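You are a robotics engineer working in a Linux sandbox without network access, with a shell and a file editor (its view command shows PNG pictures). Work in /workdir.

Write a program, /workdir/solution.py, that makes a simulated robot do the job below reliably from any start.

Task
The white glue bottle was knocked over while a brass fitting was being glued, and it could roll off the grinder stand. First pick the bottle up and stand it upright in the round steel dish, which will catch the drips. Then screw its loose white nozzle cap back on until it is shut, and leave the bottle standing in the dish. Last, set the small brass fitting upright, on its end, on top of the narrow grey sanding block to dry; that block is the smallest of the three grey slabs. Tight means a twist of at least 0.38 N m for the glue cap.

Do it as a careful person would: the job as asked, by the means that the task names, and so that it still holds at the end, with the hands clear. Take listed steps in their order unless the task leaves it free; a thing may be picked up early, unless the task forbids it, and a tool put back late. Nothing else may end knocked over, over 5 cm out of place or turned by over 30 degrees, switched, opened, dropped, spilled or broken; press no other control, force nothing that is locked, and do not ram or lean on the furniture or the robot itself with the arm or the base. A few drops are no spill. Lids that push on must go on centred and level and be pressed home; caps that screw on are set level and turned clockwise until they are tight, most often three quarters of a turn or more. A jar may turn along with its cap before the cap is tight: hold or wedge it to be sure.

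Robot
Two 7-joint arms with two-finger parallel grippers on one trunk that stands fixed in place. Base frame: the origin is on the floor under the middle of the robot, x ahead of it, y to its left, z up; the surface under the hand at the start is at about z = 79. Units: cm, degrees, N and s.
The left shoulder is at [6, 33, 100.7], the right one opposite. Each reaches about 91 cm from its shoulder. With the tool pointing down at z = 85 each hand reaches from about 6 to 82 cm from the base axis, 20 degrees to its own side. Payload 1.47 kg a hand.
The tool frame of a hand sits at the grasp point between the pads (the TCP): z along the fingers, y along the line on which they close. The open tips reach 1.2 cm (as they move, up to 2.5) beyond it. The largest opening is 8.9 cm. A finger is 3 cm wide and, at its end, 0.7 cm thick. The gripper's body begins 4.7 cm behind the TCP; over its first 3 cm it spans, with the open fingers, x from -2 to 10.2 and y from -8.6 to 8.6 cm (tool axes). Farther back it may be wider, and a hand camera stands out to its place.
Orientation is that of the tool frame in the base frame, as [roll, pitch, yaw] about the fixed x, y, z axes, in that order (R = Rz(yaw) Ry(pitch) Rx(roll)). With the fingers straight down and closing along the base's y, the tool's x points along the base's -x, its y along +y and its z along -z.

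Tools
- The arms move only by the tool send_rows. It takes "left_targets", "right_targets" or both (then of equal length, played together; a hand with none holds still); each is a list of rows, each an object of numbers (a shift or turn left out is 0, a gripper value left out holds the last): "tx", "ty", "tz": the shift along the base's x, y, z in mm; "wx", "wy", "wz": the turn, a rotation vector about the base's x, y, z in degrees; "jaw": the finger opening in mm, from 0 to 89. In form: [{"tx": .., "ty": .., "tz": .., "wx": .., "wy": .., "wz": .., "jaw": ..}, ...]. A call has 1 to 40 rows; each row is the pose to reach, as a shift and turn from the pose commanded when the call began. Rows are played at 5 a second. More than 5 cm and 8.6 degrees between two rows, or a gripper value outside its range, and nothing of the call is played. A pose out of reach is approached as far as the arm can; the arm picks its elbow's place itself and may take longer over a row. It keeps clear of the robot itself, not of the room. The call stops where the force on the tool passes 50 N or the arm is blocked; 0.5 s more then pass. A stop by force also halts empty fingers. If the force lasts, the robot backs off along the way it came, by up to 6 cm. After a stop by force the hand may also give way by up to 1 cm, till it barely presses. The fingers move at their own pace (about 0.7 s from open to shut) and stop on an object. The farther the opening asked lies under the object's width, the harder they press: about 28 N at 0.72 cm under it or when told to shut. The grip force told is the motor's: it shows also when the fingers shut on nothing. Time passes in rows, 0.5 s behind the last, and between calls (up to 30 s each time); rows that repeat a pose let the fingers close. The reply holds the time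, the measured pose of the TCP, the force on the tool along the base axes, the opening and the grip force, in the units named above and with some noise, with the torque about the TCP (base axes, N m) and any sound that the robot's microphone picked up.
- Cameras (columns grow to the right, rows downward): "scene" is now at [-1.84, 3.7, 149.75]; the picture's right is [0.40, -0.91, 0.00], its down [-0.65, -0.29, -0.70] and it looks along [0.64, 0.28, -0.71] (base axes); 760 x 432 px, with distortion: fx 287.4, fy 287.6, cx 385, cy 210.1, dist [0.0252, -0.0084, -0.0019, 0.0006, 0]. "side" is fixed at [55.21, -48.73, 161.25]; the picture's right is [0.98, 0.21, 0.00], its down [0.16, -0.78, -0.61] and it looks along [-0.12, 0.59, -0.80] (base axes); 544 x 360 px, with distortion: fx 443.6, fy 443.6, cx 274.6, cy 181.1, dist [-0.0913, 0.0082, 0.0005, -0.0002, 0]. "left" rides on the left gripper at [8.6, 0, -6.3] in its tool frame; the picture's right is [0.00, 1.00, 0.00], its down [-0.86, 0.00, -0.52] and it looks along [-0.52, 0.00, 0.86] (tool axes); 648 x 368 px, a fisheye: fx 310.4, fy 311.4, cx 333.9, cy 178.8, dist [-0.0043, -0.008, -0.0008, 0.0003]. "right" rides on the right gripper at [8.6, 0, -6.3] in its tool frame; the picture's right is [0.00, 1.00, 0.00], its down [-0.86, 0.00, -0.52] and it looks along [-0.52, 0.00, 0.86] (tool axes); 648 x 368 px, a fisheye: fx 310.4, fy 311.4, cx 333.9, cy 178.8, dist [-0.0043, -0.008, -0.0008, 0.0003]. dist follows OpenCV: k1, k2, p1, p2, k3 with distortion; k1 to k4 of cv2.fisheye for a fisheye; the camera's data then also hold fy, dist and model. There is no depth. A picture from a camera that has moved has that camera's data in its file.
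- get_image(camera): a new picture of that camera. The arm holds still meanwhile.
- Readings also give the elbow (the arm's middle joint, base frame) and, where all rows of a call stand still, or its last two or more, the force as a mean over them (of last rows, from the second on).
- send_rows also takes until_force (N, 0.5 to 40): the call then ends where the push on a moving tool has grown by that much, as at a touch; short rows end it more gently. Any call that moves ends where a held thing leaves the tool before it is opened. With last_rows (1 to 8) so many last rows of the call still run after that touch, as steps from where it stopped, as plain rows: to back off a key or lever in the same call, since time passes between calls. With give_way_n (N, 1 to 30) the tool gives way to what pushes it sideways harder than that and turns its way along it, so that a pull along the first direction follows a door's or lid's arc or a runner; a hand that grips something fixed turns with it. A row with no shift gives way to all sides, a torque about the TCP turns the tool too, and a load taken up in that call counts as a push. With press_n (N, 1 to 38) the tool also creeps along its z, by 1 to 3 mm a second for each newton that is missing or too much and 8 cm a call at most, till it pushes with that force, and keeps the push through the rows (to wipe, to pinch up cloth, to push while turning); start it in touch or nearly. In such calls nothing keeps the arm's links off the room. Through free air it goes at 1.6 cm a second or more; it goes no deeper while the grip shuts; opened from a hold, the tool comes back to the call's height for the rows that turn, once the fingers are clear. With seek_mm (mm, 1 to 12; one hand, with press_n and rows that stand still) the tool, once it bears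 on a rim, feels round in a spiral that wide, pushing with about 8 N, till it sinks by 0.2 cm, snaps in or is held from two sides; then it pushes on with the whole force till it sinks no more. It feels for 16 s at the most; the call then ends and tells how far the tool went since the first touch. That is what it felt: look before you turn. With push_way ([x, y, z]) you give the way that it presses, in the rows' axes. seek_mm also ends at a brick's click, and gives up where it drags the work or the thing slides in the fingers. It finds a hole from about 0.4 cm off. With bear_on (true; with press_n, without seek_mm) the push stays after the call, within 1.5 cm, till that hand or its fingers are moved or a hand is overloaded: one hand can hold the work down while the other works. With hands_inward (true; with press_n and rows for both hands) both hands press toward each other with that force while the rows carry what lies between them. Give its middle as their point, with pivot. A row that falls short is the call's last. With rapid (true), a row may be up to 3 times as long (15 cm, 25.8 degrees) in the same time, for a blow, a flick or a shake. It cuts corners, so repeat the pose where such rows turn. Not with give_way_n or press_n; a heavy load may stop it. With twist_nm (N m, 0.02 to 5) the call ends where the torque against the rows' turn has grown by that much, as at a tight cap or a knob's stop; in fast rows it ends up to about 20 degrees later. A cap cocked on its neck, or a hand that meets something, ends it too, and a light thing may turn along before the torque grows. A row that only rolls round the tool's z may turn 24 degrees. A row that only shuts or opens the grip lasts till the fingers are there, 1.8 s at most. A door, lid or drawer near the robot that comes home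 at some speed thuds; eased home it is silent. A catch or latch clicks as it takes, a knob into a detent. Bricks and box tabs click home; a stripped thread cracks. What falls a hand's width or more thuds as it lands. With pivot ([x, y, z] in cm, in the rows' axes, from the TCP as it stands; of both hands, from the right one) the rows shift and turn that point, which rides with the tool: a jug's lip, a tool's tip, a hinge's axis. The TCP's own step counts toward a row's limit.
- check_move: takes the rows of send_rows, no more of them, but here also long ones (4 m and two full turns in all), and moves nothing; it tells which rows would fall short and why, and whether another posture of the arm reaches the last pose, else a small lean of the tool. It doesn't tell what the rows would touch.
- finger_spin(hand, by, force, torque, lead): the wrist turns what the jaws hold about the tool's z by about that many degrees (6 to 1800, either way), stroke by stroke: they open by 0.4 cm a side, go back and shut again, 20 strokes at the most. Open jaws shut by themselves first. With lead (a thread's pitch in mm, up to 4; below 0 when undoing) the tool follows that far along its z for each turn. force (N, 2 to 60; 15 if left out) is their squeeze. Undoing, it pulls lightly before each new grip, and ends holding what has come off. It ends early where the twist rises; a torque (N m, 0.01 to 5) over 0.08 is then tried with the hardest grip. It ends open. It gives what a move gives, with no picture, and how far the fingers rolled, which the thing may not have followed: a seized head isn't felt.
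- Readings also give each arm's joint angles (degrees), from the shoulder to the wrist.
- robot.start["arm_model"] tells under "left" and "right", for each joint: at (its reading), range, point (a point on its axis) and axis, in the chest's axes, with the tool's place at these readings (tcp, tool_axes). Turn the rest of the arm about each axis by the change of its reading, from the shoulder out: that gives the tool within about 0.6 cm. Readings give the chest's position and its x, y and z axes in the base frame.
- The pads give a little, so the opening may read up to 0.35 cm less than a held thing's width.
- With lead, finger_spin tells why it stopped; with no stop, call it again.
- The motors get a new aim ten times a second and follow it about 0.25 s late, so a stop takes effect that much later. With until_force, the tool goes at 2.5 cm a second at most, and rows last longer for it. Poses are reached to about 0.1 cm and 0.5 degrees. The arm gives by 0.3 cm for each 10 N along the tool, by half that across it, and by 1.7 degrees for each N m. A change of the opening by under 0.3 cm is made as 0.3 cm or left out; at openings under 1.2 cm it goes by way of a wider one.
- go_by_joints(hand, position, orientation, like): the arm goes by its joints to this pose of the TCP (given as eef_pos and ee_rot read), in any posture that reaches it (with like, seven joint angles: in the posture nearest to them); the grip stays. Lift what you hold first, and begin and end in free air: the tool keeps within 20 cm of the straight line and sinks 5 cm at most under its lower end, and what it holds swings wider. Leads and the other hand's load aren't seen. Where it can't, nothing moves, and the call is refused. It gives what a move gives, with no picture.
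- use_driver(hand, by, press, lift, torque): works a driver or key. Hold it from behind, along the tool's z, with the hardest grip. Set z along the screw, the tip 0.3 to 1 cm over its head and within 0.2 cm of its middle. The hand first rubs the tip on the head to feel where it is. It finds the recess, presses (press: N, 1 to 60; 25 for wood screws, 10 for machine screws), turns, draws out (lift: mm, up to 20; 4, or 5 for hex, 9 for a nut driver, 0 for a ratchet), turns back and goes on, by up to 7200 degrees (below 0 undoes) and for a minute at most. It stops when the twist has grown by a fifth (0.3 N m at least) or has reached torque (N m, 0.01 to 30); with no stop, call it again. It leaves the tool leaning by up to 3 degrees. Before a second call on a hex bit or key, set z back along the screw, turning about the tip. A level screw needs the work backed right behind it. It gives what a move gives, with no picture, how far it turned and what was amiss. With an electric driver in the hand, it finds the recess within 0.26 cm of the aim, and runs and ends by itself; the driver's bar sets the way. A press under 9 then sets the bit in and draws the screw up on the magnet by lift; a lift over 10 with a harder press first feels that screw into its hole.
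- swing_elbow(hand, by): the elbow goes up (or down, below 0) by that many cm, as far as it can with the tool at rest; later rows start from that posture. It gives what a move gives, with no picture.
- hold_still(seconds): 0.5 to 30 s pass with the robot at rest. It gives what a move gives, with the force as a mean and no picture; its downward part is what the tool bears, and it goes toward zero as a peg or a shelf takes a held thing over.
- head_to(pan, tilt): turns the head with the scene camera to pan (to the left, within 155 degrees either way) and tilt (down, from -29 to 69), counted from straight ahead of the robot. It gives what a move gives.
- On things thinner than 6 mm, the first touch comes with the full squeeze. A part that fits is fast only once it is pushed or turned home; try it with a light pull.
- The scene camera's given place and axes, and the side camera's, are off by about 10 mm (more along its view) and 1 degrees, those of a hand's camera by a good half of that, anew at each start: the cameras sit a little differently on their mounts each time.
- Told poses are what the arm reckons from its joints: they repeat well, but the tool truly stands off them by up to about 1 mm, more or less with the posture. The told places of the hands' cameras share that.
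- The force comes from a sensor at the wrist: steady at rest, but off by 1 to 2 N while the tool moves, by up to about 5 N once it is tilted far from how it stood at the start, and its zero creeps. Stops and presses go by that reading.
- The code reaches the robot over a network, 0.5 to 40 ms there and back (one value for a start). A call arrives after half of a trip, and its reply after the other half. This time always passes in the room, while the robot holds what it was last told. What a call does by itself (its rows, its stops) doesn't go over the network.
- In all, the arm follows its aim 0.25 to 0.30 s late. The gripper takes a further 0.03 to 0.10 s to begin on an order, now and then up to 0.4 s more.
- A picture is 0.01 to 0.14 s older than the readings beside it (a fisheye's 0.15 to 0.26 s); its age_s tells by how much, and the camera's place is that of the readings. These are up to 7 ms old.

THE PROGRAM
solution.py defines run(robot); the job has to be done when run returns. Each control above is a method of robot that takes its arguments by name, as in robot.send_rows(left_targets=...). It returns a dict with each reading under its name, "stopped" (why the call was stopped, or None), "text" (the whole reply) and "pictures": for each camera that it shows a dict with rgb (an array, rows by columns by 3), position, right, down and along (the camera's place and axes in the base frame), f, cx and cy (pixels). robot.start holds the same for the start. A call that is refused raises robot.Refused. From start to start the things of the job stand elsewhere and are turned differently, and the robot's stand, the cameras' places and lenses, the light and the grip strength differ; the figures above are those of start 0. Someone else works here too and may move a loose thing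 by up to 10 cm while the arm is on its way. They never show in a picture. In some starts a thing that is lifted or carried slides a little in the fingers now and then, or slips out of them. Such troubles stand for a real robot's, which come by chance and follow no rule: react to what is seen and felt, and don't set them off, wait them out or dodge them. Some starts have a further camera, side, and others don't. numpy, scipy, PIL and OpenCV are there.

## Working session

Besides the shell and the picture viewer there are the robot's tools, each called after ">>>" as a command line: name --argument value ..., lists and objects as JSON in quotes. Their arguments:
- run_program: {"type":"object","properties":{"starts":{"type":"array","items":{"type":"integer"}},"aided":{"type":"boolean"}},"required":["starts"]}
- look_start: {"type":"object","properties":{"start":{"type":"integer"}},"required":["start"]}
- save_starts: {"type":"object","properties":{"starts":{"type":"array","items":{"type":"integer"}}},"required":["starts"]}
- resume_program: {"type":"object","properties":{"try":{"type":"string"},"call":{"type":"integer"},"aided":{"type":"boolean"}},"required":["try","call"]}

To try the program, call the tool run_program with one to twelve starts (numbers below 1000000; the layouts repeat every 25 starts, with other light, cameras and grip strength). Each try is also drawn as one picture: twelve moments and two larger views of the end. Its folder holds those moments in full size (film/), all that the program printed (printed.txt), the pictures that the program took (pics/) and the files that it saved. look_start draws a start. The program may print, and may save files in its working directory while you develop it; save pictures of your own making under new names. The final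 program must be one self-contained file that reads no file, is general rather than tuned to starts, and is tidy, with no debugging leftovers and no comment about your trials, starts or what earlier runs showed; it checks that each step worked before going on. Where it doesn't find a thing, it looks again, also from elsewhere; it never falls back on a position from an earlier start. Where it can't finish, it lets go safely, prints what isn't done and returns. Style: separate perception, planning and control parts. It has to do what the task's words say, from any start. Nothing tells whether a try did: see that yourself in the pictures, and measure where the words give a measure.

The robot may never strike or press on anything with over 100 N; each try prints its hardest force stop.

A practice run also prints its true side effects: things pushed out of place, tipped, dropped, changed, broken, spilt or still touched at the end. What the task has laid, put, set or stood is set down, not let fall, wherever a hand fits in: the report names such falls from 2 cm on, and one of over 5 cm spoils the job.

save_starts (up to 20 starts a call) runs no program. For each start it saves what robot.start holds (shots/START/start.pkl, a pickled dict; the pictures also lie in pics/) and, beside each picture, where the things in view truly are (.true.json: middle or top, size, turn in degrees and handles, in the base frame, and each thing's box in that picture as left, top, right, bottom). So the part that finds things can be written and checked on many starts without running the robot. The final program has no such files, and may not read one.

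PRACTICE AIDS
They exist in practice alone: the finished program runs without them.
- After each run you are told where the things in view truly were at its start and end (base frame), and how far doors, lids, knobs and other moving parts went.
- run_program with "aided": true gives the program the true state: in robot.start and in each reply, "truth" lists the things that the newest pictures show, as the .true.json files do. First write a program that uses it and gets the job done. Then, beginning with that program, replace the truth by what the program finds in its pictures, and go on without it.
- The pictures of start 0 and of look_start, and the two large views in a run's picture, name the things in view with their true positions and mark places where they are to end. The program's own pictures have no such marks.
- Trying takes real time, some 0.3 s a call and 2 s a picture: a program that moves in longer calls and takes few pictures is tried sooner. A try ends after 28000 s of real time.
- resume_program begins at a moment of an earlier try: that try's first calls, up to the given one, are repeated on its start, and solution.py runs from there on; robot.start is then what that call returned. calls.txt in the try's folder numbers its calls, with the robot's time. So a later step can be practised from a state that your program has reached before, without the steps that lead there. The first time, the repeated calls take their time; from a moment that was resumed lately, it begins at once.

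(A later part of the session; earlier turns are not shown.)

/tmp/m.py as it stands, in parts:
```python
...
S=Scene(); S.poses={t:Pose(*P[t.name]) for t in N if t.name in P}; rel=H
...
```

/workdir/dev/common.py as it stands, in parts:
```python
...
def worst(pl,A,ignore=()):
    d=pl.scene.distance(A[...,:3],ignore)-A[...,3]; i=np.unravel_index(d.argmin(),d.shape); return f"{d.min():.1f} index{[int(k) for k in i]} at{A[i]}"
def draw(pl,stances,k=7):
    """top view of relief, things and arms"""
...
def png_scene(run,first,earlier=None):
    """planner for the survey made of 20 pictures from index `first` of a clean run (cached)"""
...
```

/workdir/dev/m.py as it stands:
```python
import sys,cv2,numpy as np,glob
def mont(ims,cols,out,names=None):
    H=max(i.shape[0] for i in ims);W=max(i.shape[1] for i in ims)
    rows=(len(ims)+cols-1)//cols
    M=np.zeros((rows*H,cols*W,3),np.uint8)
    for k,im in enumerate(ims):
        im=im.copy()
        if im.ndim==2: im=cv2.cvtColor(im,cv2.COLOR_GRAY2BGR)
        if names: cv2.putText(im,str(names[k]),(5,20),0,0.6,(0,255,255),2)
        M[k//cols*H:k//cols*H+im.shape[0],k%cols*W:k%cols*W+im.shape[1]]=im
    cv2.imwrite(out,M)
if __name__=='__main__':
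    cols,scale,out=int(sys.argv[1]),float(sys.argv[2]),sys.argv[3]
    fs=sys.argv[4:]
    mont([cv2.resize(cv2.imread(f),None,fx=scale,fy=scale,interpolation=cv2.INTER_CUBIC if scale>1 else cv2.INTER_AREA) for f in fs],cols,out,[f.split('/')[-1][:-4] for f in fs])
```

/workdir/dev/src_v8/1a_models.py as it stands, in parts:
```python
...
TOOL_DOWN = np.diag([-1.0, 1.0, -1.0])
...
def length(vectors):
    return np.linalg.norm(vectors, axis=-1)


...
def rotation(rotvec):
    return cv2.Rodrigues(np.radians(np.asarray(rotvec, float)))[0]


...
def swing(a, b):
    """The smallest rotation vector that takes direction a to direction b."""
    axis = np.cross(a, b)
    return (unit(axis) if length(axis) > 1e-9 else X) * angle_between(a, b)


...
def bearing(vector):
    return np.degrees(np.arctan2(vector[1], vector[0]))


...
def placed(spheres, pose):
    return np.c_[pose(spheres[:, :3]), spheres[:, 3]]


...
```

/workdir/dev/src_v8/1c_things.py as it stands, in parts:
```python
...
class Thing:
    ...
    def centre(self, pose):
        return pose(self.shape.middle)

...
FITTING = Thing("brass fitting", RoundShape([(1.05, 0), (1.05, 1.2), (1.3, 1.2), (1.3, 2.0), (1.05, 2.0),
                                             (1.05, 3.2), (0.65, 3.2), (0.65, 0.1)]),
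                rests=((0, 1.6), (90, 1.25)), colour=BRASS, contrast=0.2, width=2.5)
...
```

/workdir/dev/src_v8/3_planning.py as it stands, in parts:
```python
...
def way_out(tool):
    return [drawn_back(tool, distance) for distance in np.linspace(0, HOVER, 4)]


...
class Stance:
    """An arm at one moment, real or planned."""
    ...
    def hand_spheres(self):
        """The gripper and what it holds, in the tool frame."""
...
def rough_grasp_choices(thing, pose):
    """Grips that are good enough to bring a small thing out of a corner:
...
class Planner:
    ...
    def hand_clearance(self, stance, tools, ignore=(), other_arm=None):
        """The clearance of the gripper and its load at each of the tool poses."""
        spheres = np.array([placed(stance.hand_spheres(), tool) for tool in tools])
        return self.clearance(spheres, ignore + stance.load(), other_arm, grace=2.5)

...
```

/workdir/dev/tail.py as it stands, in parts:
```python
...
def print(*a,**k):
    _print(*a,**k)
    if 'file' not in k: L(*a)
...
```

View /tmp/v.png

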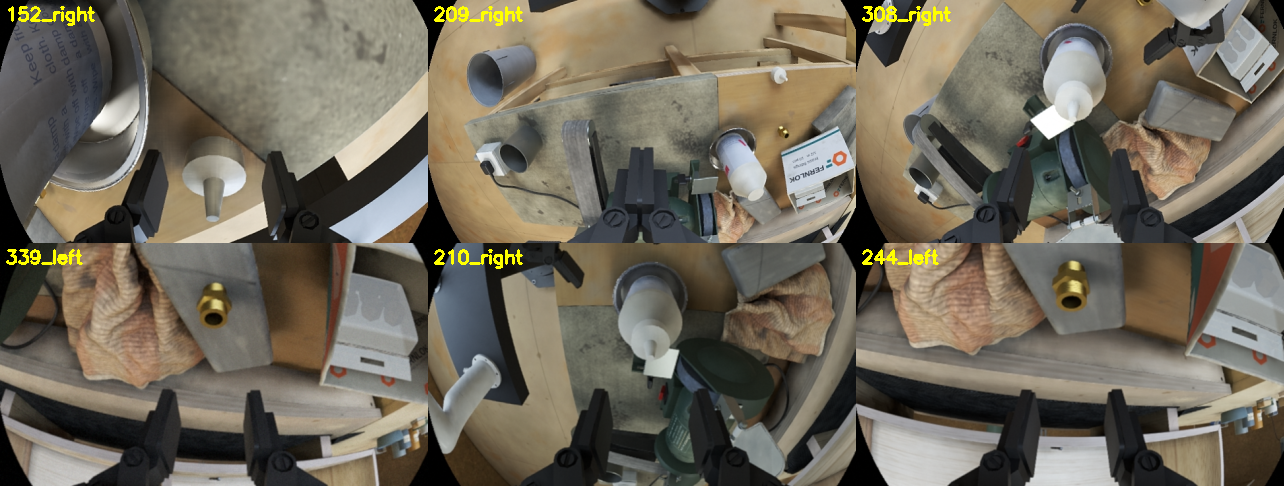

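>>> run_program --starts '[503117,617342,729861,834409]'

```text
start 503117: the program ran to its end; ended at 396 s after 233 calls; force stops 0; side effects: none; picture: runs/045_start503117/film.png
truly, at the start (base frame, cm): wood glue bottle middle [39.3, 10.1, 82.6], turned -90.0 degrees; steel parts dish middle [50.0, -5.7, 81.1], turned -11.0 degrees; brass fitting middle [50.0, 6.0, 80.6], turned -90.0 degrees; grey sanding block middle [73.1, 1.7, 84.0], turned -145.0 degrees; eye shield middle [62.0, -18.4, 106.1], turned to 0.0 degrees (shut 100.0, open 0.0); tool rest middle [53.6, -18.5, 88.0], slid to 0.0 (shut 0.0, open 2.2); tool rest clamp knob middle [52.7, -22.1, 87.1], turned to 180.0 degrees (shut 0.0, open 180.0); fittings box middle [60.2, 16.6, 89.0], turned -57.0 degrees; glue cap middle [40.0, -10.0, 81.1], turned -90.0 degrees; concrete paver middle [57.4, 33.7, 81.5], turned -57.0 degrees; belt roller middle [37.9, -40.3, 87.9], turned to 0.0 degrees (shut 0.0, open 360.0); grinding wheel middle [64.2, -18.7, 89.7], turned to 0.0 degrees (shut 0.0, open 360.0); grey lapping stone middle [63.5, 37.7, 85.5], turned -31.0 degrees; clear fittings pack middle [66.1, 16.1, 86.8], turned -57.0 degrees; grinder switch middle [55.7, -29.5, 82.1], turned to -14.0 degrees (shut -14.0, open 14.0); rusty steel wedge middle [51.5, 64.0, 90.7], turned -12.0 degrees
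truly, at the end (base frame, cm): wood glue bottle middle [50.3, -5.7, 88.7], turned 141.0 degrees; steel parts dish middle [50.0, -5.7, 81.1], turned -11.0 degrees; brass fitting middle [73.3, 1.4, 87.6], turned 54.0 degrees; grey sanding block middle [73.2, 1.6, 84.0], turned -145.0 degrees; belt roller middle [37.9, -40.3, 87.9], turned to 0.0 degrees (shut 0.0, open 360.0); tool rest clamp knob middle [52.7, -22.1, 87.1], turned to 180.0 degrees (shut 0.0, open 180.0); quench pot middle [42.0, -60.0, 83.5], turned -90.0 degrees; tool rest middle [53.6, -18.5, 88.0], slid to 0.0 (shut 0.0, open 2.2); glue cap middle [50.3, -5.7, 99.2], turned 4.0 degrees; eye shield middle [62.0, -18.4, 106.1], turned to 0.0 degrees (shut 100.0, open 0.0); rusty steel wedge middle [51.5, 64.0, 90.7], turned -12.0 degrees
truly, parts that move: eye shield turns from 100 (shut) to 0 (open) degrees: 0 at the start, 0 to 0 on the way, 0 at the end; tool rest slides from 0 (shut) to 22 (open) mm: 0 at the start, 0 to 0 on the way, 0 at the end; tool rest clamp knob turns from 0 (shut) to 180 (open) degrees: 180 at the start, 180 to 180 on the way, 180 at the end; belt roller turns from 0 (shut) to 360 (open) degrees: 0 at the start, 0 to 0 on the way, 0 at the end; grinding wheel turns from 0 (shut) to 360 (open) degrees: 0 at the start, 0 to 0 on the way, 0 at the end; grinder switch turns from -14 (shut) to 14 (open) degrees: -14 at the start, -14 to -14 on the way, -14 at the end
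done: stand the glue bottle in the dish
cap tightened to 0.57 N m
done: screw the cap on
done: stand the brass fitting on the block

start 617342: the program ran to its end; ended at 1137 s after 763 calls; force stops 0; side effects: none; picture: runs/045_start617342/film.png
truly, at the start (base frame, cm): wood glue bottle middle [39.3, 10.1, 82.6], turned -90.0 degrees; steel parts dish middle [50.0, -5.7, 81.1], turned -11.0 degrees; brass fitting middle [50.0, 6.0, 80.6], turned -90.0 degrees; grey sanding block middle [73.2, 1.6, 84.0], turned -145.0 degrees; eye shield middle [62.0, -18.4, 106.1], turned to 0.0 degrees (shut 100.0, open 0.0); tool rest middle [53.6, -18.5, 88.0], slid to 0.0 (shut 0.0, open 2.2); tool rest clamp knob middle [52.7, -22.1, 87.1], turned to 180.0 degrees (shut 0.0, open 180.0); grinding wheel middle [64.2, -18.7, 89.7], turned to 0.0 degrees (shut 0.0, open 360.0); glue cap middle [40.0, -10.0, 81.1], turned -90.0 degrees; belt roller middle [37.9, -40.3, 87.9], turned to 0.0 degrees (shut 0.0, open 360.0); grinder switch middle [55.7, -29.5, 82.1], turned to -14.0 degrees (shut -14.0, open 14.0); fittings box middle [60.2, 16.6, 89.0], turned -57.0 degrees; concrete paver middle [57.4, 33.7, 81.5], turned -57.0 degrees; clear fittings pack middle [66.1, 16.1, 86.8], turned -57.0 degrees; grey lapping stone middle [63.5, 37.7, 85.5], turned -31.0 degrees; orange rag middle [77.4, -10.2, 83.1], its own corners [[68.6, -5.3, 79.5], [67.3, -14.6, 79.2], [88.5, -18.3, 80.3], [87.2, 2.5, 81.0]], 49% lying open
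truly, at the end (base frame, cm): wood glue bottle middle [49.9, -5.7, 88.7], turned 142.0 degrees; steel parts dish middle [50.0, -5.7, 81.1], turned -11.0 degrees; brass fitting middle [58.7, 3.0, 80.6], turned -90.0 degrees; grey sanding block middle [73.2, 1.6, 84.0], turned -145.0 degrees; belt roller middle [37.9, -40.3, 87.9], turned to 0.0 degrees (shut 0.0, open 360.0); tool rest clamp knob middle [52.7, -22.1, 87.1], turned to 180.0 degrees (shut 0.0, open 180.0); quench pot middle [42.0, -60.0, 83.5], turned -90.0 degrees; tool rest middle [53.6, -18.5, 88.0], slid to 0.0 (shut 0.0, open 2.2); glue cap middle [49.9, -5.7, 99.2], turned 11.0 degrees; eye shield middle [62.0, -18.4, 106.1], turned to 0.0 degrees (shut 100.0, open 0.0); rusty steel wedge middle [51.5, 64.0, 90.7], turned -12.0 degrees
truly, parts that move: eye shield turns from 100 (shut) to 0 (open) degrees: 0 at the start, 0 to 0 on the way, 0 at the end; tool rest slides from 0 (shut) to 22 (open) mm: 0 at the start, 0 to 0 on the way, 0 at the end; tool rest clamp knob turns from 0 (shut) to 180 (open) degrees: 180 at the start, 180 to 180 on the way, 180 at the end; grinding wheel turns from 0 (shut) to 360 (open) degrees: 0 at the start, 0 to 0 on the way, 0 at the end; belt roller turns from 0 (shut) to 360 (open) degrees: 0 at the start, 0 to 0 on the way, 0 at the end; grinder switch turns from -14 (shut) to 14 (open) degrees: -14 at the start, -14 to -14 on the way, -14 at the end
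done: stand the glue bottle in the dish
cap tightened to 0.52 N m
done: screw the cap on
setback: there is no room to grip the brass fitting
setback: there is no room to grip the brass fitting
setback: there is no room to grip the brass fitting
setback: there is no room to grip the brass fitting
setback: there is no room to grip the brass fitting
setback: there is no room to grip the brass fitting
setback: there is no room to grip the brass fitting
setback: there is no room to grip the brass fitting
setback: there is no room to grip the brass fitting
not done: stand the brass fitting on the block

start 729861: the program ran to its end; ended at 365 s after 221 calls; force stops 0; side effects: none; picture: runs/045_start729861/film.png
truly, at the start (base frame, cm): wood glue bottle middle [44.3, 10.1, 82.6], turned -90.0 degrees; steel parts dish middle [56.8, -11.3, 81.1], turned -173.0 degrees; brass fitting middle [55.0, 6.0, 80.6], turned -90.0 degrees; grey sanding block middle [78.2, 1.6, 84.0], turned -145.0 degrees; fittings box middle [65.2, 16.6, 89.0], turned -57.0 degrees; glue cap middle [45.0, -10.0, 81.1], turned -90.0 degrees; tool rest middle [58.6, -18.5, 88.0], slid to 0.0 (shut 0.0, open 2.2); eye shield middle [67.0, -18.4, 106.1], turned to 0.0 degrees (shut 100.0, open 0.0); tool rest clamp knob middle [57.7, -22.1, 87.1], turned to 180.0 degrees (shut 0.0, open 180.0); concrete paver middle [62.4, 33.7, 81.5], turned -57.0 degrees; belt roller middle [42.9, -40.3, 87.9], turned to 0.0 degrees (shut 0.0, open 360.0); clear fittings pack middle [71.1, 16.1, 86.8], turned -57.0 degrees; grey lapping stone middle [68.5, 37.7, 85.5], turned -31.0 degrees; grinding wheel middle [69.2, -18.7, 89.7], turned to 0.0 degrees (shut 0.0, open 360.0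); grinder switch middle [60.7, -29.5, 82.1], turned to -14.0 degrees (shut -14.0, open 14.0)
truly, at the end (base frame, cm): wood glue bottle middle [56.8, -10.9, 88.7], turned 129.0 degrees; steel parts dish middle [56.8, -11.3, 81.1], turned -173.0 degrees; brass fitting middle [78.3, 1.8, 87.6], turned -128.0 degrees; grey sanding block middle [78.2, 1.6, 84.0], turned -145.0 degrees; belt roller middle [42.9, -40.3, 87.9], turned to 0.0 degrees (shut 0.0, open 360.0); quench pot middle [47.0, -60.0, 83.5], turned -90.0 degrees
truly, parts that move: tool rest slides from 0 (shut) to 22 (open) mm: 0 at the start, 0 to 0 on the way, 0 at the end; eye shield turns from 100 (shut) to 0 (open) degrees: 0 at the start, 0 to 0 on the way, 0 at the end; tool rest clamp knob turns from 0 (shut) to 180 (open) degrees: 180 at the start, 180 to 180 on the way, 180 at the end; belt roller turns from 0 (shut) to 360 (open) degrees: 0 at the start, 0 to 0 on the way, 0 at the end; grinding wheel turns from 0 (shut) to 360 (open) degrees: 0 at the start, 0 to 0 on the way, 0 at the end; grinder switch turns from -14 (shut) to 14 (open) degrees: -14 at the start, -14 to -14 on the way, -14 at the end
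done: stand the glue bottle in the dish
cap tightened to 0.53 N m
done: screw the cap on
done: stand the brass fitting on the block

start 834409: the program ran to its end; ended at 390 s after 227 calls; force stops 0; side effects: none; picture: runs/045_start834409/film.png
truly, at the start (base frame, cm): wood glue bottle middle [34.3, 15.1, 82.6], turned -90.0 degrees; steel parts dish middle [46.4, -4.3, 81.1], turned 87.0 degrees; brass fitting middle [45.0, 11.0, 80.6], turned -90.0 degrees; grey sanding block middle [68.2, 6.6, 84.0], turned -145.0 degrees; eye shield middle [57.0, -13.4, 106.1], turned to 0.0 degrees (shut 100.0, open 0.0); grey lapping stone middle [58.5, 42.7, 85.5], turned -31.0 degrees; tool rest middle [48.6, -13.5, 88.0], slid to 0.0 (shut 0.0, open 2.2); concrete paver middle [52.4, 38.7, 81.5], turned -57.0 degrees; fittings box middle [55.2, 21.6, 89.0], turned -57.0 degrees; tool rest clamp knob middle [47.7, -17.1, 87.1], turned to 180.0 degrees (shut 0.0, open 180.0); glue cap middle [35.0, -5.0, 81.1], turned -90.0 degrees; grinding wheel middle [59.2, -13.7, 89.7], turned to 0.0 degrees (shut 0.0, open 360.0); clear fittings pack middle [61.1, 21.1, 86.8], turned -57.0 degrees; grinder switch middle [50.7, -24.5, 82.1], turned to -14.0 degrees (shut -14.0, open 14.0); rusty steel wedge middle [46.5, 69.0, 90.7], turned -12.0 degrees; belt roller middle [32.9, -35.3, 87.9], turned to 0.0 degrees (shut 0.0, open 360.0)
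truly, at the end (base frame, cm): wood glue bottle middle [46.8, -4.2, 88.7], turned 141.0 degrees; steel parts dish middle [46.4, -4.3, 81.1], turned 87.0 degrees; brass fitting middle [68.0, 6.3, 87.6], turned -78.0 degrees; grey sanding block middle [68.2, 6.6, 84.0], turned -145.0 degrees; belt roller middle [32.9, -35.3, 87.9], turned to 0.0 degrees (shut 0.0, open 360.0); quench pot middle [37.0, -55.0, 83.5], turned -90.0 degrees; tool rest clamp knob middle [47.7, -17.1, 87.1], turned to 180.0 degrees (shut 0.0, open 180.0); eye shield middle [57.0, -13.4, 106.1], turned to 0.0 degrees (shut 100.0, open 0.0); tool rest middle [48.6, -13.5, 88.0], slid to 0.0 (shut 0.0, open 2.2); concrete paver middle [52.4, 38.7, 81.5], turned -57.0 degrees; grinder switch middle [50.7, -24.5, 82.1], turned to -14.0 degrees (shut -14.0, open 14.0); fittings box middle [55.2, 21.6, 89.0], turned -57.0 degrees; glue cap middle [46.8, -4.2, 99.2], turned 162.0 degrees; rusty steel wedge middle [46.5, 69.0, 90.7], turned -12.0 degrees; grey lapping stone middle [58.5, 42.7, 85.5], turned -31.0 degrees
truly, parts that move: eye shield turns from 100 (shut) to 0 (open) degrees: 0 at the start, 0 to 0 on the way, 0 at the end; tool rest slides from 0 (shut) to 22 (open) mm: 0 at the start, 0 to 0 on the way, 0 at the end; tool rest clamp knob turns from 0 (shut) to 180 (open) degrees: 180 at the start, 180 to 180 on the way, 180 at the end; grinding wheel turns from 0 (shut) to 360 (open) degrees: 0 at the start, 0 to 0 on the way, 0 at the end; grinder switch turns from -14 (shut) to 14 (open) degrees: -14 at the start, -14 to -14 on the way, -14 at the end; belt roller turns from 0 (shut) to 360 (open) degrees: 0 at the start, 0 to 0 on the way, 0 at the end
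done: stand the glue bottle in the dish
cap tightened to 0.48 N m
done: screw the cap on
done: stand the brass fitting on the block
```

View /workdir/runs/045_start617342/film.png

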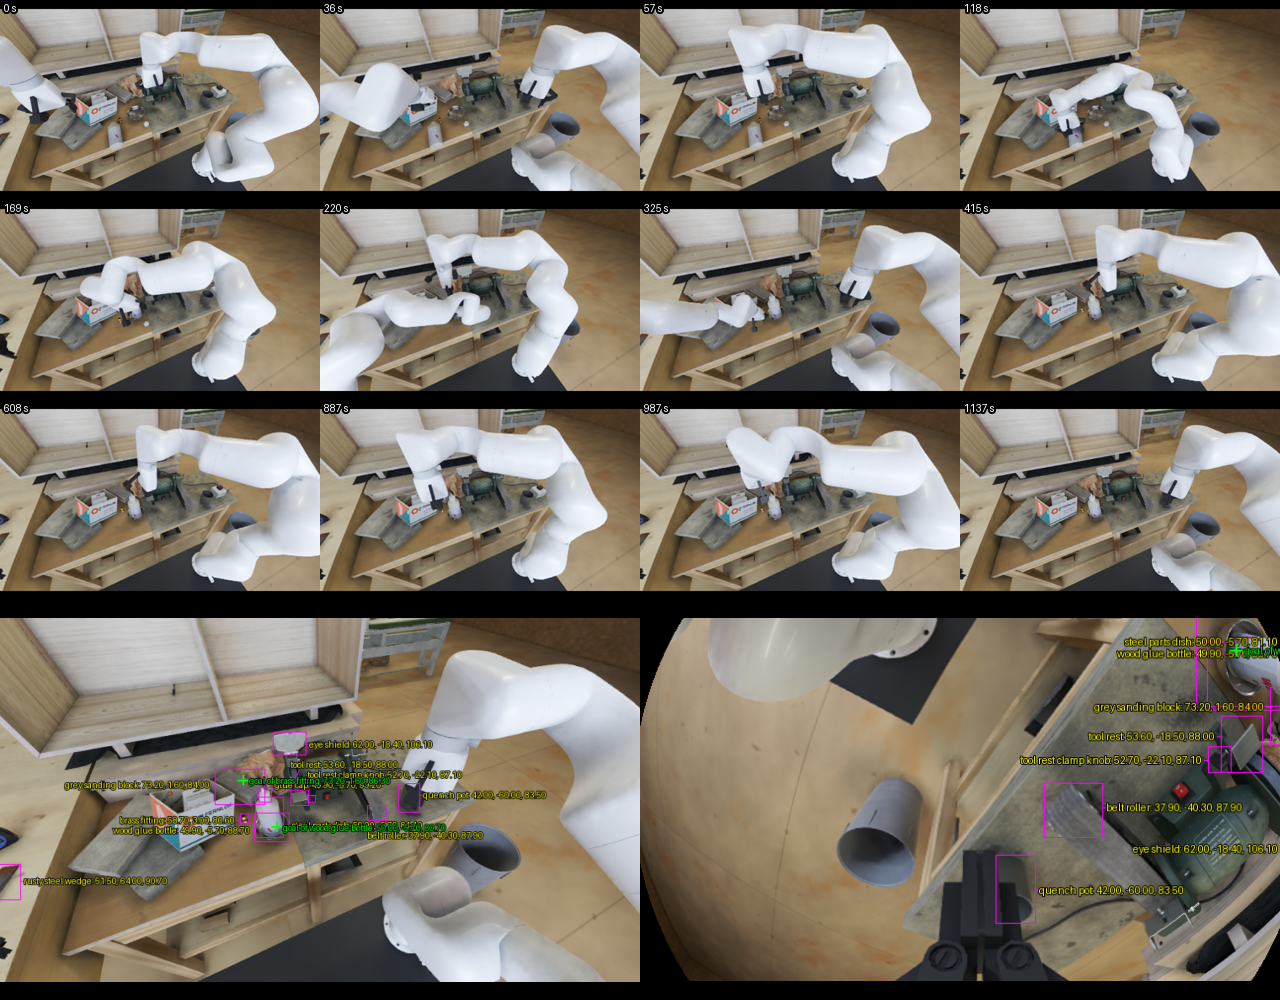

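```bash
cd /workdir && ls runs/045_start617342/pics | grep png | sed -n 24,60p | tr '\n' ' '; echo; sed -n 185,260p runs/045_start617342/calls.txt | tr '\n' ';'; echo; cat dev/nook.py; cat dev/common.py
```

```text
089_right.png 097_right.png 102_right.png 118_left.png 121_right.png 138_right.png 140_right.png 147_right.png 152_right.png 165_left.png 170_left.png 174_right.png 212_right.png 214_right.png 227_left.png 232_left.png 235_left.png 239_left.png 247_left.png 250_left.png 253_left.png 256_left.png 259_left.png 263_left.png 266_left.png 269_left.png 272_left.png 276_left.png 285_right.png 288_right.png 291_right.png 294_right.png 297_right.png 300_right.png 303_right.png 306_right.png 310_right.png 
185 307.0 s go_by_joints;186 308.2 s go_by_joints;187 309.4 s go_by_joints;188 310.6 s go_by_joints;189 311.7 s send_rows;190 313.3 s go_by_joints;191 315.1 s go_by_joints;192 316.2 s go_by_joints;193 317.4 s go_by_joints;194 318.9 s send_rows;195 319.9 s hold_still;196 319.9 s get_image;197 320.9 s send_rows;198 325.2 s send_rows;199 326.2 s hold_still;200 326.2 s get_image;201 328.9 s send_rows;202 329.9 s hold_still;203 329.9 s get_image;204 333.9 s send_rows;205 335.1 s go_by_joints;206 336.1 s hold_still;207 336.2 s get_image;208 354.4 s go_by_joints;209 356.4 s go_by_joints;210 358.4 s send_rows;211 359.5 s go_by_joints;212 361.3 s go_by_joints;213 362.3 s hold_still;214 362.3 s get_image;215 363.3 s go_by_joints;216 364.3 s hold_still;217 364.3 s get_image;218 365.3 s go_by_joints;219 366.3 s hold_still;220 366.3 s get_image;221 368.1 s go_by_joints;222 369.1 s hold_still;223 369.1 s get_image;224 370.4 s go_by_joints;225 371.4 s hold_still;226 371.4 s get_image;227 373.2 s go_by_joints;228 374.2 s hold_still;229 374.2 s get_image;230 375.2 s go_by_joints;231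 376.2 s hold_still;232 376.2 s get_image;233 377.2 s go_by_joints;234 378.2 s hold_still;235 378.2 s get_image;236 380.4 s go_by_joints;237 381.4 s hold_still;238 381.4 s get_image;239 383.4 s go_by_joints;240 385.2 s go_by_joints;241 386.2 s hold_still;242 386.2 s get_image;243 388.1 s go_by_joints;244 389.9 s go_by_joints;245 391.8 s go_by_joints;246 393.9 s send_rows;247 395.0 s go_by_joints;248 395.9 s go_by_joints;249 397.0 s hold_still;250 397.0 s get_image;251 398.7 s go_by_joints;252 399.7 s hold_still;253 399.7 s get_image;254 400.7 s go_by_joints;255 401.7 s hold_still;256 401.7 s get_image;257 402.7 s go_by_joints;258 403.7 s hold_still;259 403.7 s get_image;260 405.0 s go_by_joints;
_start=int(_os.getcwd().split('start')[-1]); _sf=Job.stand_fitting; _done=[]
def _nook(j):
    if not _done:
        _done.append(1); S=j.scene; P0=S.poses[FITTING]
        offs=[(0,8),(4,2),(6,-2),(4,-4),(1,7),(3,3),(5,0),(6,-4),(2,5),(7,-3),(5,-3),(3,-5),(1,-5),(8,-6)]; k=_start%4; offs=offs[k:]+offs[:k]
        for o in offs:
            spot=P0.p+[*o,0]; S.poses[FITTING]=Pose(spot)
            ok=not any(j.planner.grasps(h,FITTING) for h in SIDE) and ranked([g for h in SIDE for g in j.planner.grasps(h,FITTING,choices=rough_grasp_choices)])
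            S.poses[FITTING]=P0; L('NOOK?',o,bool(ok))
            if not ok: continue
            held=ok[0].tool.inverse()@Pose(spot); places=places_on(FITTING,[(spot,0)]); places=[(Pose(spot,rotation(y*Z)),0) for y in range(0,360,10)]
            def ch(th,pose): return [c for c in rough_grasp_choices(th,pose) if length((c[0].inverse()@pose).p-held.p)<0.05 and angle_between((c[0].inverse()@pose).axis,held.axis)<1]
            if not j.planner.carries(FITTING,places,choices=ch): continue
            try: j.move_on_table(FITTING,places,ch)
            except Setback as e: L('NOOK setback',e)
            j.withdraw(); S.poses[FITTING]=P0; L('NOOK set',o); break
    _sf(j)
Job.stand_fitting=_nook
import sys,glob,pickle,time,os,json
sys.path.insert(0,'/workdir/dev')
from m import mont
exec(''.join(open(f).read() for f in sorted(glob.glob('/workdir/src/*.py'))))
np.set_printoptions(precision=2,suppress=True,linewidth=200)
def rpy(a): return Rotation.from_euler('xyz',a,degrees=True).as_matrix()
def survey(run,cal=True):
    S=pickle.load(open(f'/workdir/runs/{run}/survey.pkl','rb')); V=[]; T={}
    for h,pic,st in S:
        V.append(View(h,pic,Pose(st[h+'_eef_pos'],rpy(st[h+'_ee_rot'])),st[h+'_width'],np.zeros(6),np.array([[0,0,0,1.]])))
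        T.update({t['name']:t for t in st['truth']})
    f=f'/workdir/runs/{run}/cal.pkl'
    if not os.path.exists(f):
        t=time.time(); M={h:calibrate([v for v in V if v.hand==h]) for h in SIDE}; t1=time.time()
        H=measure_relief(V); print(run,M,t1-t,time.time()-t1); pickle.dump((M,H),open(f,'wb'))
    M,H=pickle.load(open(f,'rb'))
    for v in V: v.remount(M[v.hand])
    return V,H,T
def hm(H,k=3):
    im=cv2.applyColorMap(np.clip((np.nan_to_num(H)-78)*7,0,255).astype(np.uint8),cv2.COLORMAP_TURBO); im[np.isnan(H)]=0
    return cv2.resize(im[::-1,::-1],None,fx=k,fy=k,interpolation=0)
RUNS=['011_start19','011_start8','011_start2','011_start21']
N={BOTTLE:'wood glue bottle',CAP:'glue cap',FITTING:'brass fitting',DISH:'steel parts dish',BLOCK:'grey sanding block'}
def overlay(s,P,v,size=300,zoom=1.25):
    c=P(s.middle); u=v.project(c); half=int(310*zoom*max(s.radius,s.height/2)/length(v.pose.p-c))+4; k=size/(2*half)
    M=np.array([[k,0,size/2-k*u[0]],[0,k,size/2-k*u[1]]]); src=v.rgb[...,::-1].copy(); src[...,0][v.clear==0]=150
    im=cv2.warpAffine(src,M,(size,size),flags=cv2.INTER_CUBIC)
    p,d=s.outline(P.inverse()(v.pose.p),0.1*s.radius+0.1)
    for q in v.project(P(p)): cv2.circle(im,tuple(np.rint(M@[*q,1]).astype(int).tolist()),1,(0,0,255),-1)
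    return im
def desc(st):
    sw=swing(-Z,st.tool.axis); c=np.r_[0,0,0,sw[:2],bearing((rotation(-sw)@st.tool.R@TOOL_DOWN)[:,0])]; return f"{st.hand[0]} p{st.tool.p.round(1)} yaw{c[5]:.0f} lean{np.hypot(c[3],c[4])*-np.sign(st.tool.R[2,0]):.0f} q{st.joints.round().astype(int)}"
def planner(r):
    st=pickle.load(open(f'runs/{r}/survey.pkl','rb'))[0][2]; arms={h:Arm(st,h) for h in SIDE}
    P,H=pickle.load(open(f'runs/{r}/scene.pkl','rb')); S=Scene({}); S.set_relief(H+0.3); S.poses={t:Pose(*P[t.name]) for t in N}
    return Planner(arms,S),S
def load_view(f,mounts=None):
    h,pic,st,mount,oa,poses=pickle.load(open(f,'rb'))
    if mounts is not None: mount=mounts[h]
    v=View(h,pic,Pose(st[h+'_eef_pos'],rpy(st[h+'_ee_rot'])),st[h+'_width'],np.zeros(6) if mount is None else mount,oa)
    v.st=st; v.poses={t:Pose(*poses[t.name]) for t in N if t.name in poses}; v.truth={t['name']:t for t in st.get('truth') or []}
    return v
def run_survey(run,c):
    """views of the survey that ended at call c, cached relief"""
    d=f'/workdir/runs/{run}/'; M,P,H=pickle.load(open(d+f'scene{c:03d}.pkl','rb'))
    prev=max([0]+[int(f[-7:-4]) for f in glob.glob(d+'scene???.pkl') if int(f[-7:-4])<c])
    fs=[f for f in sorted(glob.glob(d+'v???.pkl')) if prev<int(f[-7:-4])<=c]
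    V=[load_view(f,M) for f in fs]; V=[v for v in V if v.st[v.hand+'_width']<1]
    f=d+f'relief{c:03d}.pkl'
    if not os.path.exists(f): pickle.dump(measure_relief(V),open(f,'wb'))
    T={}
    for v in V: T.update(v.truth)
    return V,pickle.load(open(f,'rb')),T
class _Robot:
    class Refused(Exception): pass
def job_at(run,c):
    st=pickle.load(open(f'/workdir/runs/{run}/state{c:03d}.pkl','rb')); r=_Robot(); r.start=st['readings']; j=Job(r); j.mounts=st['mounts']; j.scene.table=st.get('table',j.scene.table)
    j.scene.set_relief(st['relief']+0.3); j.scene.poses={t:Pose(*st['poses'][t.name]) for t in N if t.name in st['poses']}
    return j
def worst(pl,A,ignore=()):
    d=pl.scene.distance(A[...,:3],ignore)-A[...,3]; i=np.unravel_index(d.argmin(),d.shape); return f"{d.min():.1f} index{[int(k) for k in i]} at{A[i]}"
def draw(pl,stances,k=7):
    """top view of relief, things and arms"""
    S=pl.scene; im=cv2.resize(hm(S.relief+0.3,1),None,fx=k/2,fy=k/2,interpolation=0); im=np.pad(im,((0,25*k),(0,0),(0,0)))
    px=lambda p:(int((BENCH.xy[-1,-1][1]-p[1])*k),int((BENCH.xy[-1,-1][0]-p[0])*k))
    for t,p in S.poses.items():
        for q in p(t.shape.surface): cv2.circle(im,px(q),1,(255,255,255),-1)
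    for st in stances:
        for s in sorted(pl.spheres(st).tolist(),key=lambda s:s[2]):
            c=cv2.applyColorMap(np.uint8([[np.clip((s[2]-s[3]-78)*7,0,255)]]),cv2.COLORMAP_TURBO)[0,0].tolist(); cv2.circle(im,px(s),int(s[3]*k),c,1)
    return im[15*k:,10*k:-10*k]
def png_view(f,opening,mount=np.zeros(6)):
    j=json.load(open(f[:-4]+'.json')); j['rgb']=cv2.imread(f)[...,::-1]
    cam=Pose(j['position'],Rotation.from_matrix(np.array([j[k] for k in('right','down','along')]).T).as_matrix())
    c=Pose([8.6,0,-6.3],Rotation.from_matrix(np.array([[0,1,0],[-.86,0,-.52],[-.52,0,.86]]).T).as_matrix())
    return View(f[:-4].split('_')[-1],j,cam@c.inverse(),opening,mount,np.array([[0,0,0,1.]]))
def png_scene(run,first,earlier=None):
    """planner for the survey made of 20 pictures from index `first` of a clean run (cached)"""
    fs=[f for f in sorted(glob.glob(f'/workdir/runs/{run}/pics/*.png')) if '/000' not in f]; c=f'/workdir/dev/cache_{run}_{first}.pkl'
    if not os.path.exists(c):
        V=[png_view(f,0) for f in fs[:20]]; M={h:calibrate([v for v in V if v.hand==h]) for h in SIDE}
        V=[png_view(f,0,M[f[:-4].split('_')[-1]]) for f in fs[first:first+20]]; S=Scene({}); S.poses=dict(earlier or {}); S.survey(V)
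        pickle.dump((M,S.relief,S.table,{t.name:(p.p,p.R) for t,p in S.poses.items()}),open(c,'wb'))
    M,H,T,P=pickle.load(open(c,'rb')); S=Scene({}); S.set_relief(H+0.3); S.table=T; S.poses={t:Pose(*P[t.name]) for t in N if t.name in P}
    st=pickle.load(open('/workdir/shots/2/start.pkl','rb'))
    return Planner({h:Arm(st,h) for h in SIDE},S)
```

```bash
cd /workdir; A=runs/045_start617342/pics; python3 dev/m.py 3 0.66 /tmp/v.png $A/227_left.png $A/232_left.png $A/235_left.png $A/239_left.png $A/266_left.png $A/297_right.png; cat > /tmp/k1.py <<'E'
exec(open('/workdir/dev/common.py').read())
pl=png_scene('045_start617342',38); S=pl.scene
for t,p in S.poses.items(): print(t.name,t.centre(p),p.tilt)
cv2.imwrite('/tmp/w.png',draw(pl,[],k=10)[150:650,250:900])
F=S.poses[FITTING]
res=[]
for tool,op,aw in rough_grasp_choices(FITTING,F):
    st=Stance('left',tool,op); c=pl.hand_clearance(st,way_out(tool),(FITTING,))
    res.append((c.min(),c,st))
res.sort(key=lambda r:-r[0])
for m,c,st in res[:14]:
    sw=swing(-Z,st.tool.axis); print(c,st.tool.p,'yaw',round(bearing((rotation(-sw)@st.tool.R@TOOL_DOWN)[:,0])),'lean',round(length(sw)*-np.sign(st.tool.R[2,0])),worst(pl,np.array([placed(st.hand_spheres(),t) for t in way_out(st.tool)]),(FITTING,)))
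E
python3 /tmp/k1.py
```

```text
glue bottle [49.88 -5.75 88.74] 0.0
glue cap [49.94 -5.7  99.12] 0.0
steel dish [49.93 -5.57 81.09] 0.0
sanding block [72.87  1.63 83.6 ] 0.0Traceback (most recent call last):
  File "/tmp/k1.py", line 5, in <module>
    F=S.poses[FITTING]
      ~~~~~~~^^^^^^^^^
KeyError: Thing(name='brass fitting', shape=<__main__.RoundShape object at 0x7f48e821c910>, rests=((0, 1.6), (90, 1.25)), colour=(-1, 2, -1), contrast=0.2, width=2.5)
```

View /tmp/v.png

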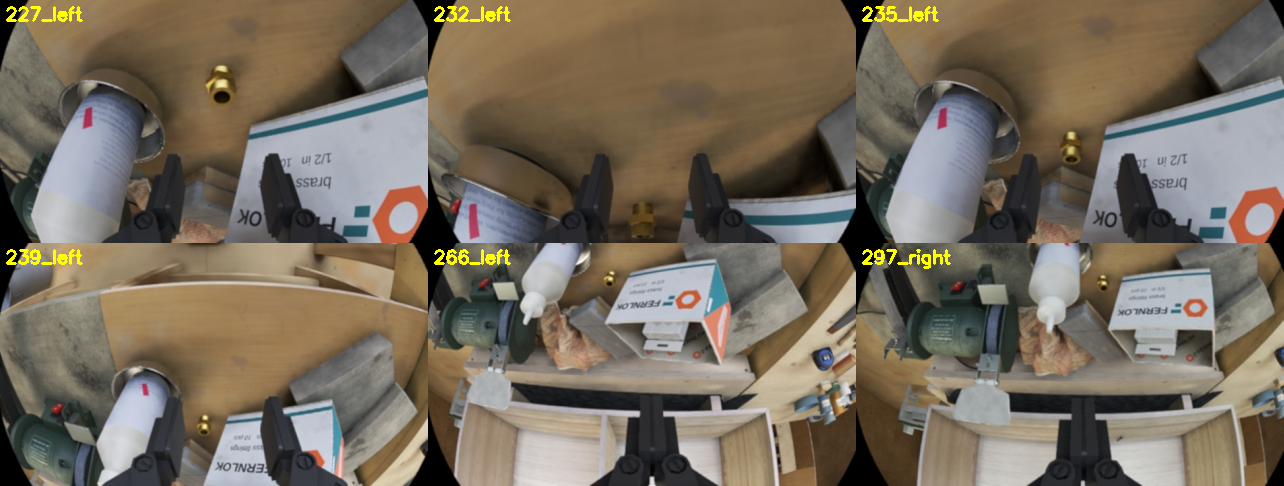

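View /tmp/w.png

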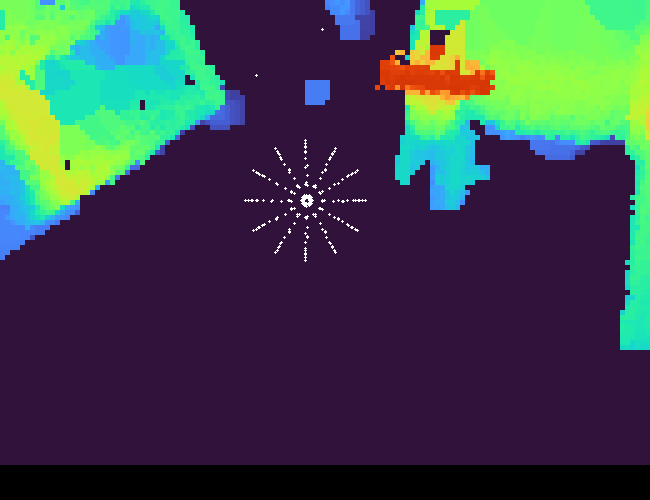

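```bash
cd /workdir && ls /tmp/n?.py && cat /tmp/n3.py /tmp/n4.py; sed -i "s/^F=S.poses\[FITTING\]/F=S.poses[FITTING]=Pose([58.7,3.0,79]); S.set_relief(without(np.maximum(S.relief+0.3,79),F(FITTING.shape.surface)))/" /tmp/k1.py && python3 /tmp/k1.py
```

```text
/tmp/n1.py
/tmp/n2.py
/tmp/n3.py
/tmp/n4.py
/tmp/n5.py
/tmp/n6.py
/tmp/n7.py
/tmp/n8.py
/tmp/n9.py
exec(open('/workdir/dev/common.py').read())
pl=png_scene('031_start633327',37); S=pl.scene
BOX=Pose([65.2,16.6,89.0],rotation(-57*Z)@rotation(22*Y)); HALF=np.array([9.5,7.1,7.0])
def boxd(p):
    q=np.abs(BOX.inverse()(p))-HALF; return length(q.clip(0))+q.max(-1).clip(None,0)
H0=S.relief.copy()
near=np.min([boxd(BENCH.points(z)) for z in range(80,100,2)],0)<2.5
def use(true):
    S.set_relief(np.where(near&true&(BENCH.xy[...,1]<22),0,H0)+0.3); S.__dict__.pop('distance',None)
    if true: f=S.distance; S.distance=lambda p,ignore=():np.minimum(f(p,ignore),boxd(p))
def tools_for(pose,sides,heights):
    for yaw,lean,side,h in itertools.product(range(0,360,10),range(-70,71,10),sides,heights):
        t=grasp_pose(FITTING,pose,h,yaw,lean)
        yield t.turned(side*unit(np.cross(t.R[:,1],Z)),pose(h*Z)).shifted(abs(side)/60*Z)
def best(tools,opening,exits):
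    st=Stance('left',tools[0],opening); c=pl.hand_clearance(st,tools,(FITTING,)); b=-9
    for i in np.argsort(-c)[:40]:
        for e in exits(tools[i]):
            if c[i]>b: b=max(b,pl.hand_clearance(st,[tools[i].shifted(d*e) for d in(0,1.5,3,6,9)],(FITTING,)).min())
    return b
old=lambda t:[unit(drawn_back(t).p-t.p)]
new=lambda t:[Z,-t.axis,unit(-t.axis*(X+Y)+.3*Z)]
P=[np.array([55.+dx,6+dy,79]) for dx in range(10,-3,-2) for dy in range(10,-11,-2) if np.hypot(dx,dy)<10.3]
P=[p for p in P if boxd(p+3*Z)>1.5 and S.distance_to_things((p+Z)[None],(FITTING,))[0]>1.6]+[np.array([64.2,3.8,79])]
if __name__=='__main__':
  print('        pos      | relief: base narrow +exits +side +high | true box: same')
  for p in P:
    S.poses[FITTING]=Pose(p); row=[]
    for true in(False,True):
        use(true); T=list(tools_for(Pose(p),(0,),(1.6,)))
        row+=[best(T,4.9,old)]
        if not true and row[0]>0.5: break
        row+=[best(T,3.7,old),best(T,3.7,new),best(list(tools_for(Pose(p),(0,-15,15),(1.6,))),3.7,new),best(list(tools_for(Pose(p),(0,-15,15),(1.6,2.5))),3.7,new)]
    if len(row)>1: print(p[:2],' '.join(f'{x:5.1f}' for x in row[:5]),'|',' '.join(f'{x:5.1f}' for x in row[5:]),flush=True)
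  print(len(P))
__name__='x'; exec(open('/tmp/n3.py').read())
B0=dict(S.poses)
P=[np.array([55.+dx,6+dy,79]) for dx in range(-10,11,2) for dy in range(10,-11,-2) if 4<np.hypot(dx,dy)<10.3]
P=[p for p in P if boxd(p+3*Z)>1.4]
print('dish offset: n | blocked now | +narrow,side,exits | +true box | no bottle: now, +ext, +true')
for off in((5.3,-12.7),(0,-11.7),(2.9,-16.7),(3.3,-14),(1.2,-13.7),(-.3,-16.5),(2.1,-15.4)):
    sh=np.array([55+off[0],6+off[1],79])-B0[DISH].p; S.poses={**B0,DISH:B0[DISH].shifted(sh),BOTTLE:Pose(B0[DISH].p+sh+1.4*Z),CAP:Pose(B0[DISH].p+sh+18*Z)}
    Q=[p for p in P if S.distance_to_things((p+3*Z)[None],(FITTING,))[0]>1.5]; out=[len(Q)]; left=Q
    for nb in (0,1):
        if nb: S.poses.pop(BOTTLE); S.poses.pop(CAP)
        rest=left
        for true,sides,op,ex in((False,(0,),4.9,old),(False,(0,-15,15),3.7,new),(True,(0,-15,15),3.7,new)):
            use(true); rest=[p for p in rest if best(list(tools_for(Pose(p),sides,(1.6,))),op,ex)<=0.1]; out.append(len(rest))
            if not nb and not true: left=rest
    print(off,out,[tuple((p[:2]-[55,6]).astype(int).tolist()) for p in rest],flush=True)
glue bottle [49.88 -5.75 88.74] 0.0
glue cap [49.94 -5.7  99.12] 0.0
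steel dish [49.93 -5.57 81.09] 0.0
sanding block [72.87  1.63 83.6 ] 0.0
[-0.95 -0.23 -0.23 -0.23] [58.59  2.81 83.15] yaw -120 lean -12 -1.0 index[0, 30] at[54.17 -2.24 92.48  2.9 ]
[-1.14  0.07  0.08  0.08] [58.56  2.84 83.15] yaw -130 lean -12 -1.1 index[0, 57] at[63.87  7.92 92.06  2.7 ]
[-1.18 -0.24 -0.24 -0.24] [58.62  2.87 82.51] yaw -120 lean -12 -1.2 index[0, 31] at[61.58  9.6  91.42  2.7 ]
[-1.59 -0.48 -0.24 -0.24] [58.66  2.92 81.87] yaw -120 lean -12 -1.6 index[0, 31] at[61.62  9.65 90.78  2.7 ]
[-1.6  -0.25  0.05  0.05] [58.6   2.88 82.51] yaw -130 lean -12 -1.6 index[0, 57] at[63.91  7.97 91.42  2.7 ]
[-2.54 -2.42 -0.96 -0.25] [58.7  3.  82.9] yaw 60 lean 0 -2.5 index[0, 0] at[58.7  3.  92.9  4.2]
[-2.54 -0.15  0.15  0.15] [58.7  3.  82.9] yaw -130 lean 0 -2.5 index[0, 0] at[58.7  3.  92.9  4.2]
[-2.54 -0.19 -0.19 -0.19] [58.7  3.  82.9] yaw -120 lean 0 -2.5 index[0, 0] at[58.7  3.  92.9  4.2]
[-2.61 -2.61 -1.31 -0.78] [58.58  2.78 82.01] yaw -120 lean -24 -2.6 index[0, 30] at[53.26 -3.82 89.77  2.9 ]
[-2.81 -2.57 -1.09 -0.23] [58.45  2.57 83.25] yaw -120 lean -24 -2.8 index[0, 30] at[53.14 -4.04 91.01  2.9 ]
[-2.93 -2.93 -1.37 -0.74] [58.7  3.  82.9] yaw 50 lean 0 -2.9 index[0, 57] at[52.3  -3.38 90.1   2.7 ]
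[-2.96 -2.93 -1.75 -1.19] [58.7   3.   82.26] yaw 50 lean 0 -3.0 index[0, 0] at[58.7   3.   92.26  4.2 ]
[-2.96 -2.42 -1.33 -0.7 ] [58.7   3.   82.26] yaw 60 lean 0 -3.0 index[0, 0] at[58.7   3.   92.26  4.2 ]
[-2.96 -0.65  0.15  0.15] [58.7   3.   82.26] yaw -130 lean 0 -3.0 index[0, 0] at[58.7   3.   92.26  4.2 ]
```

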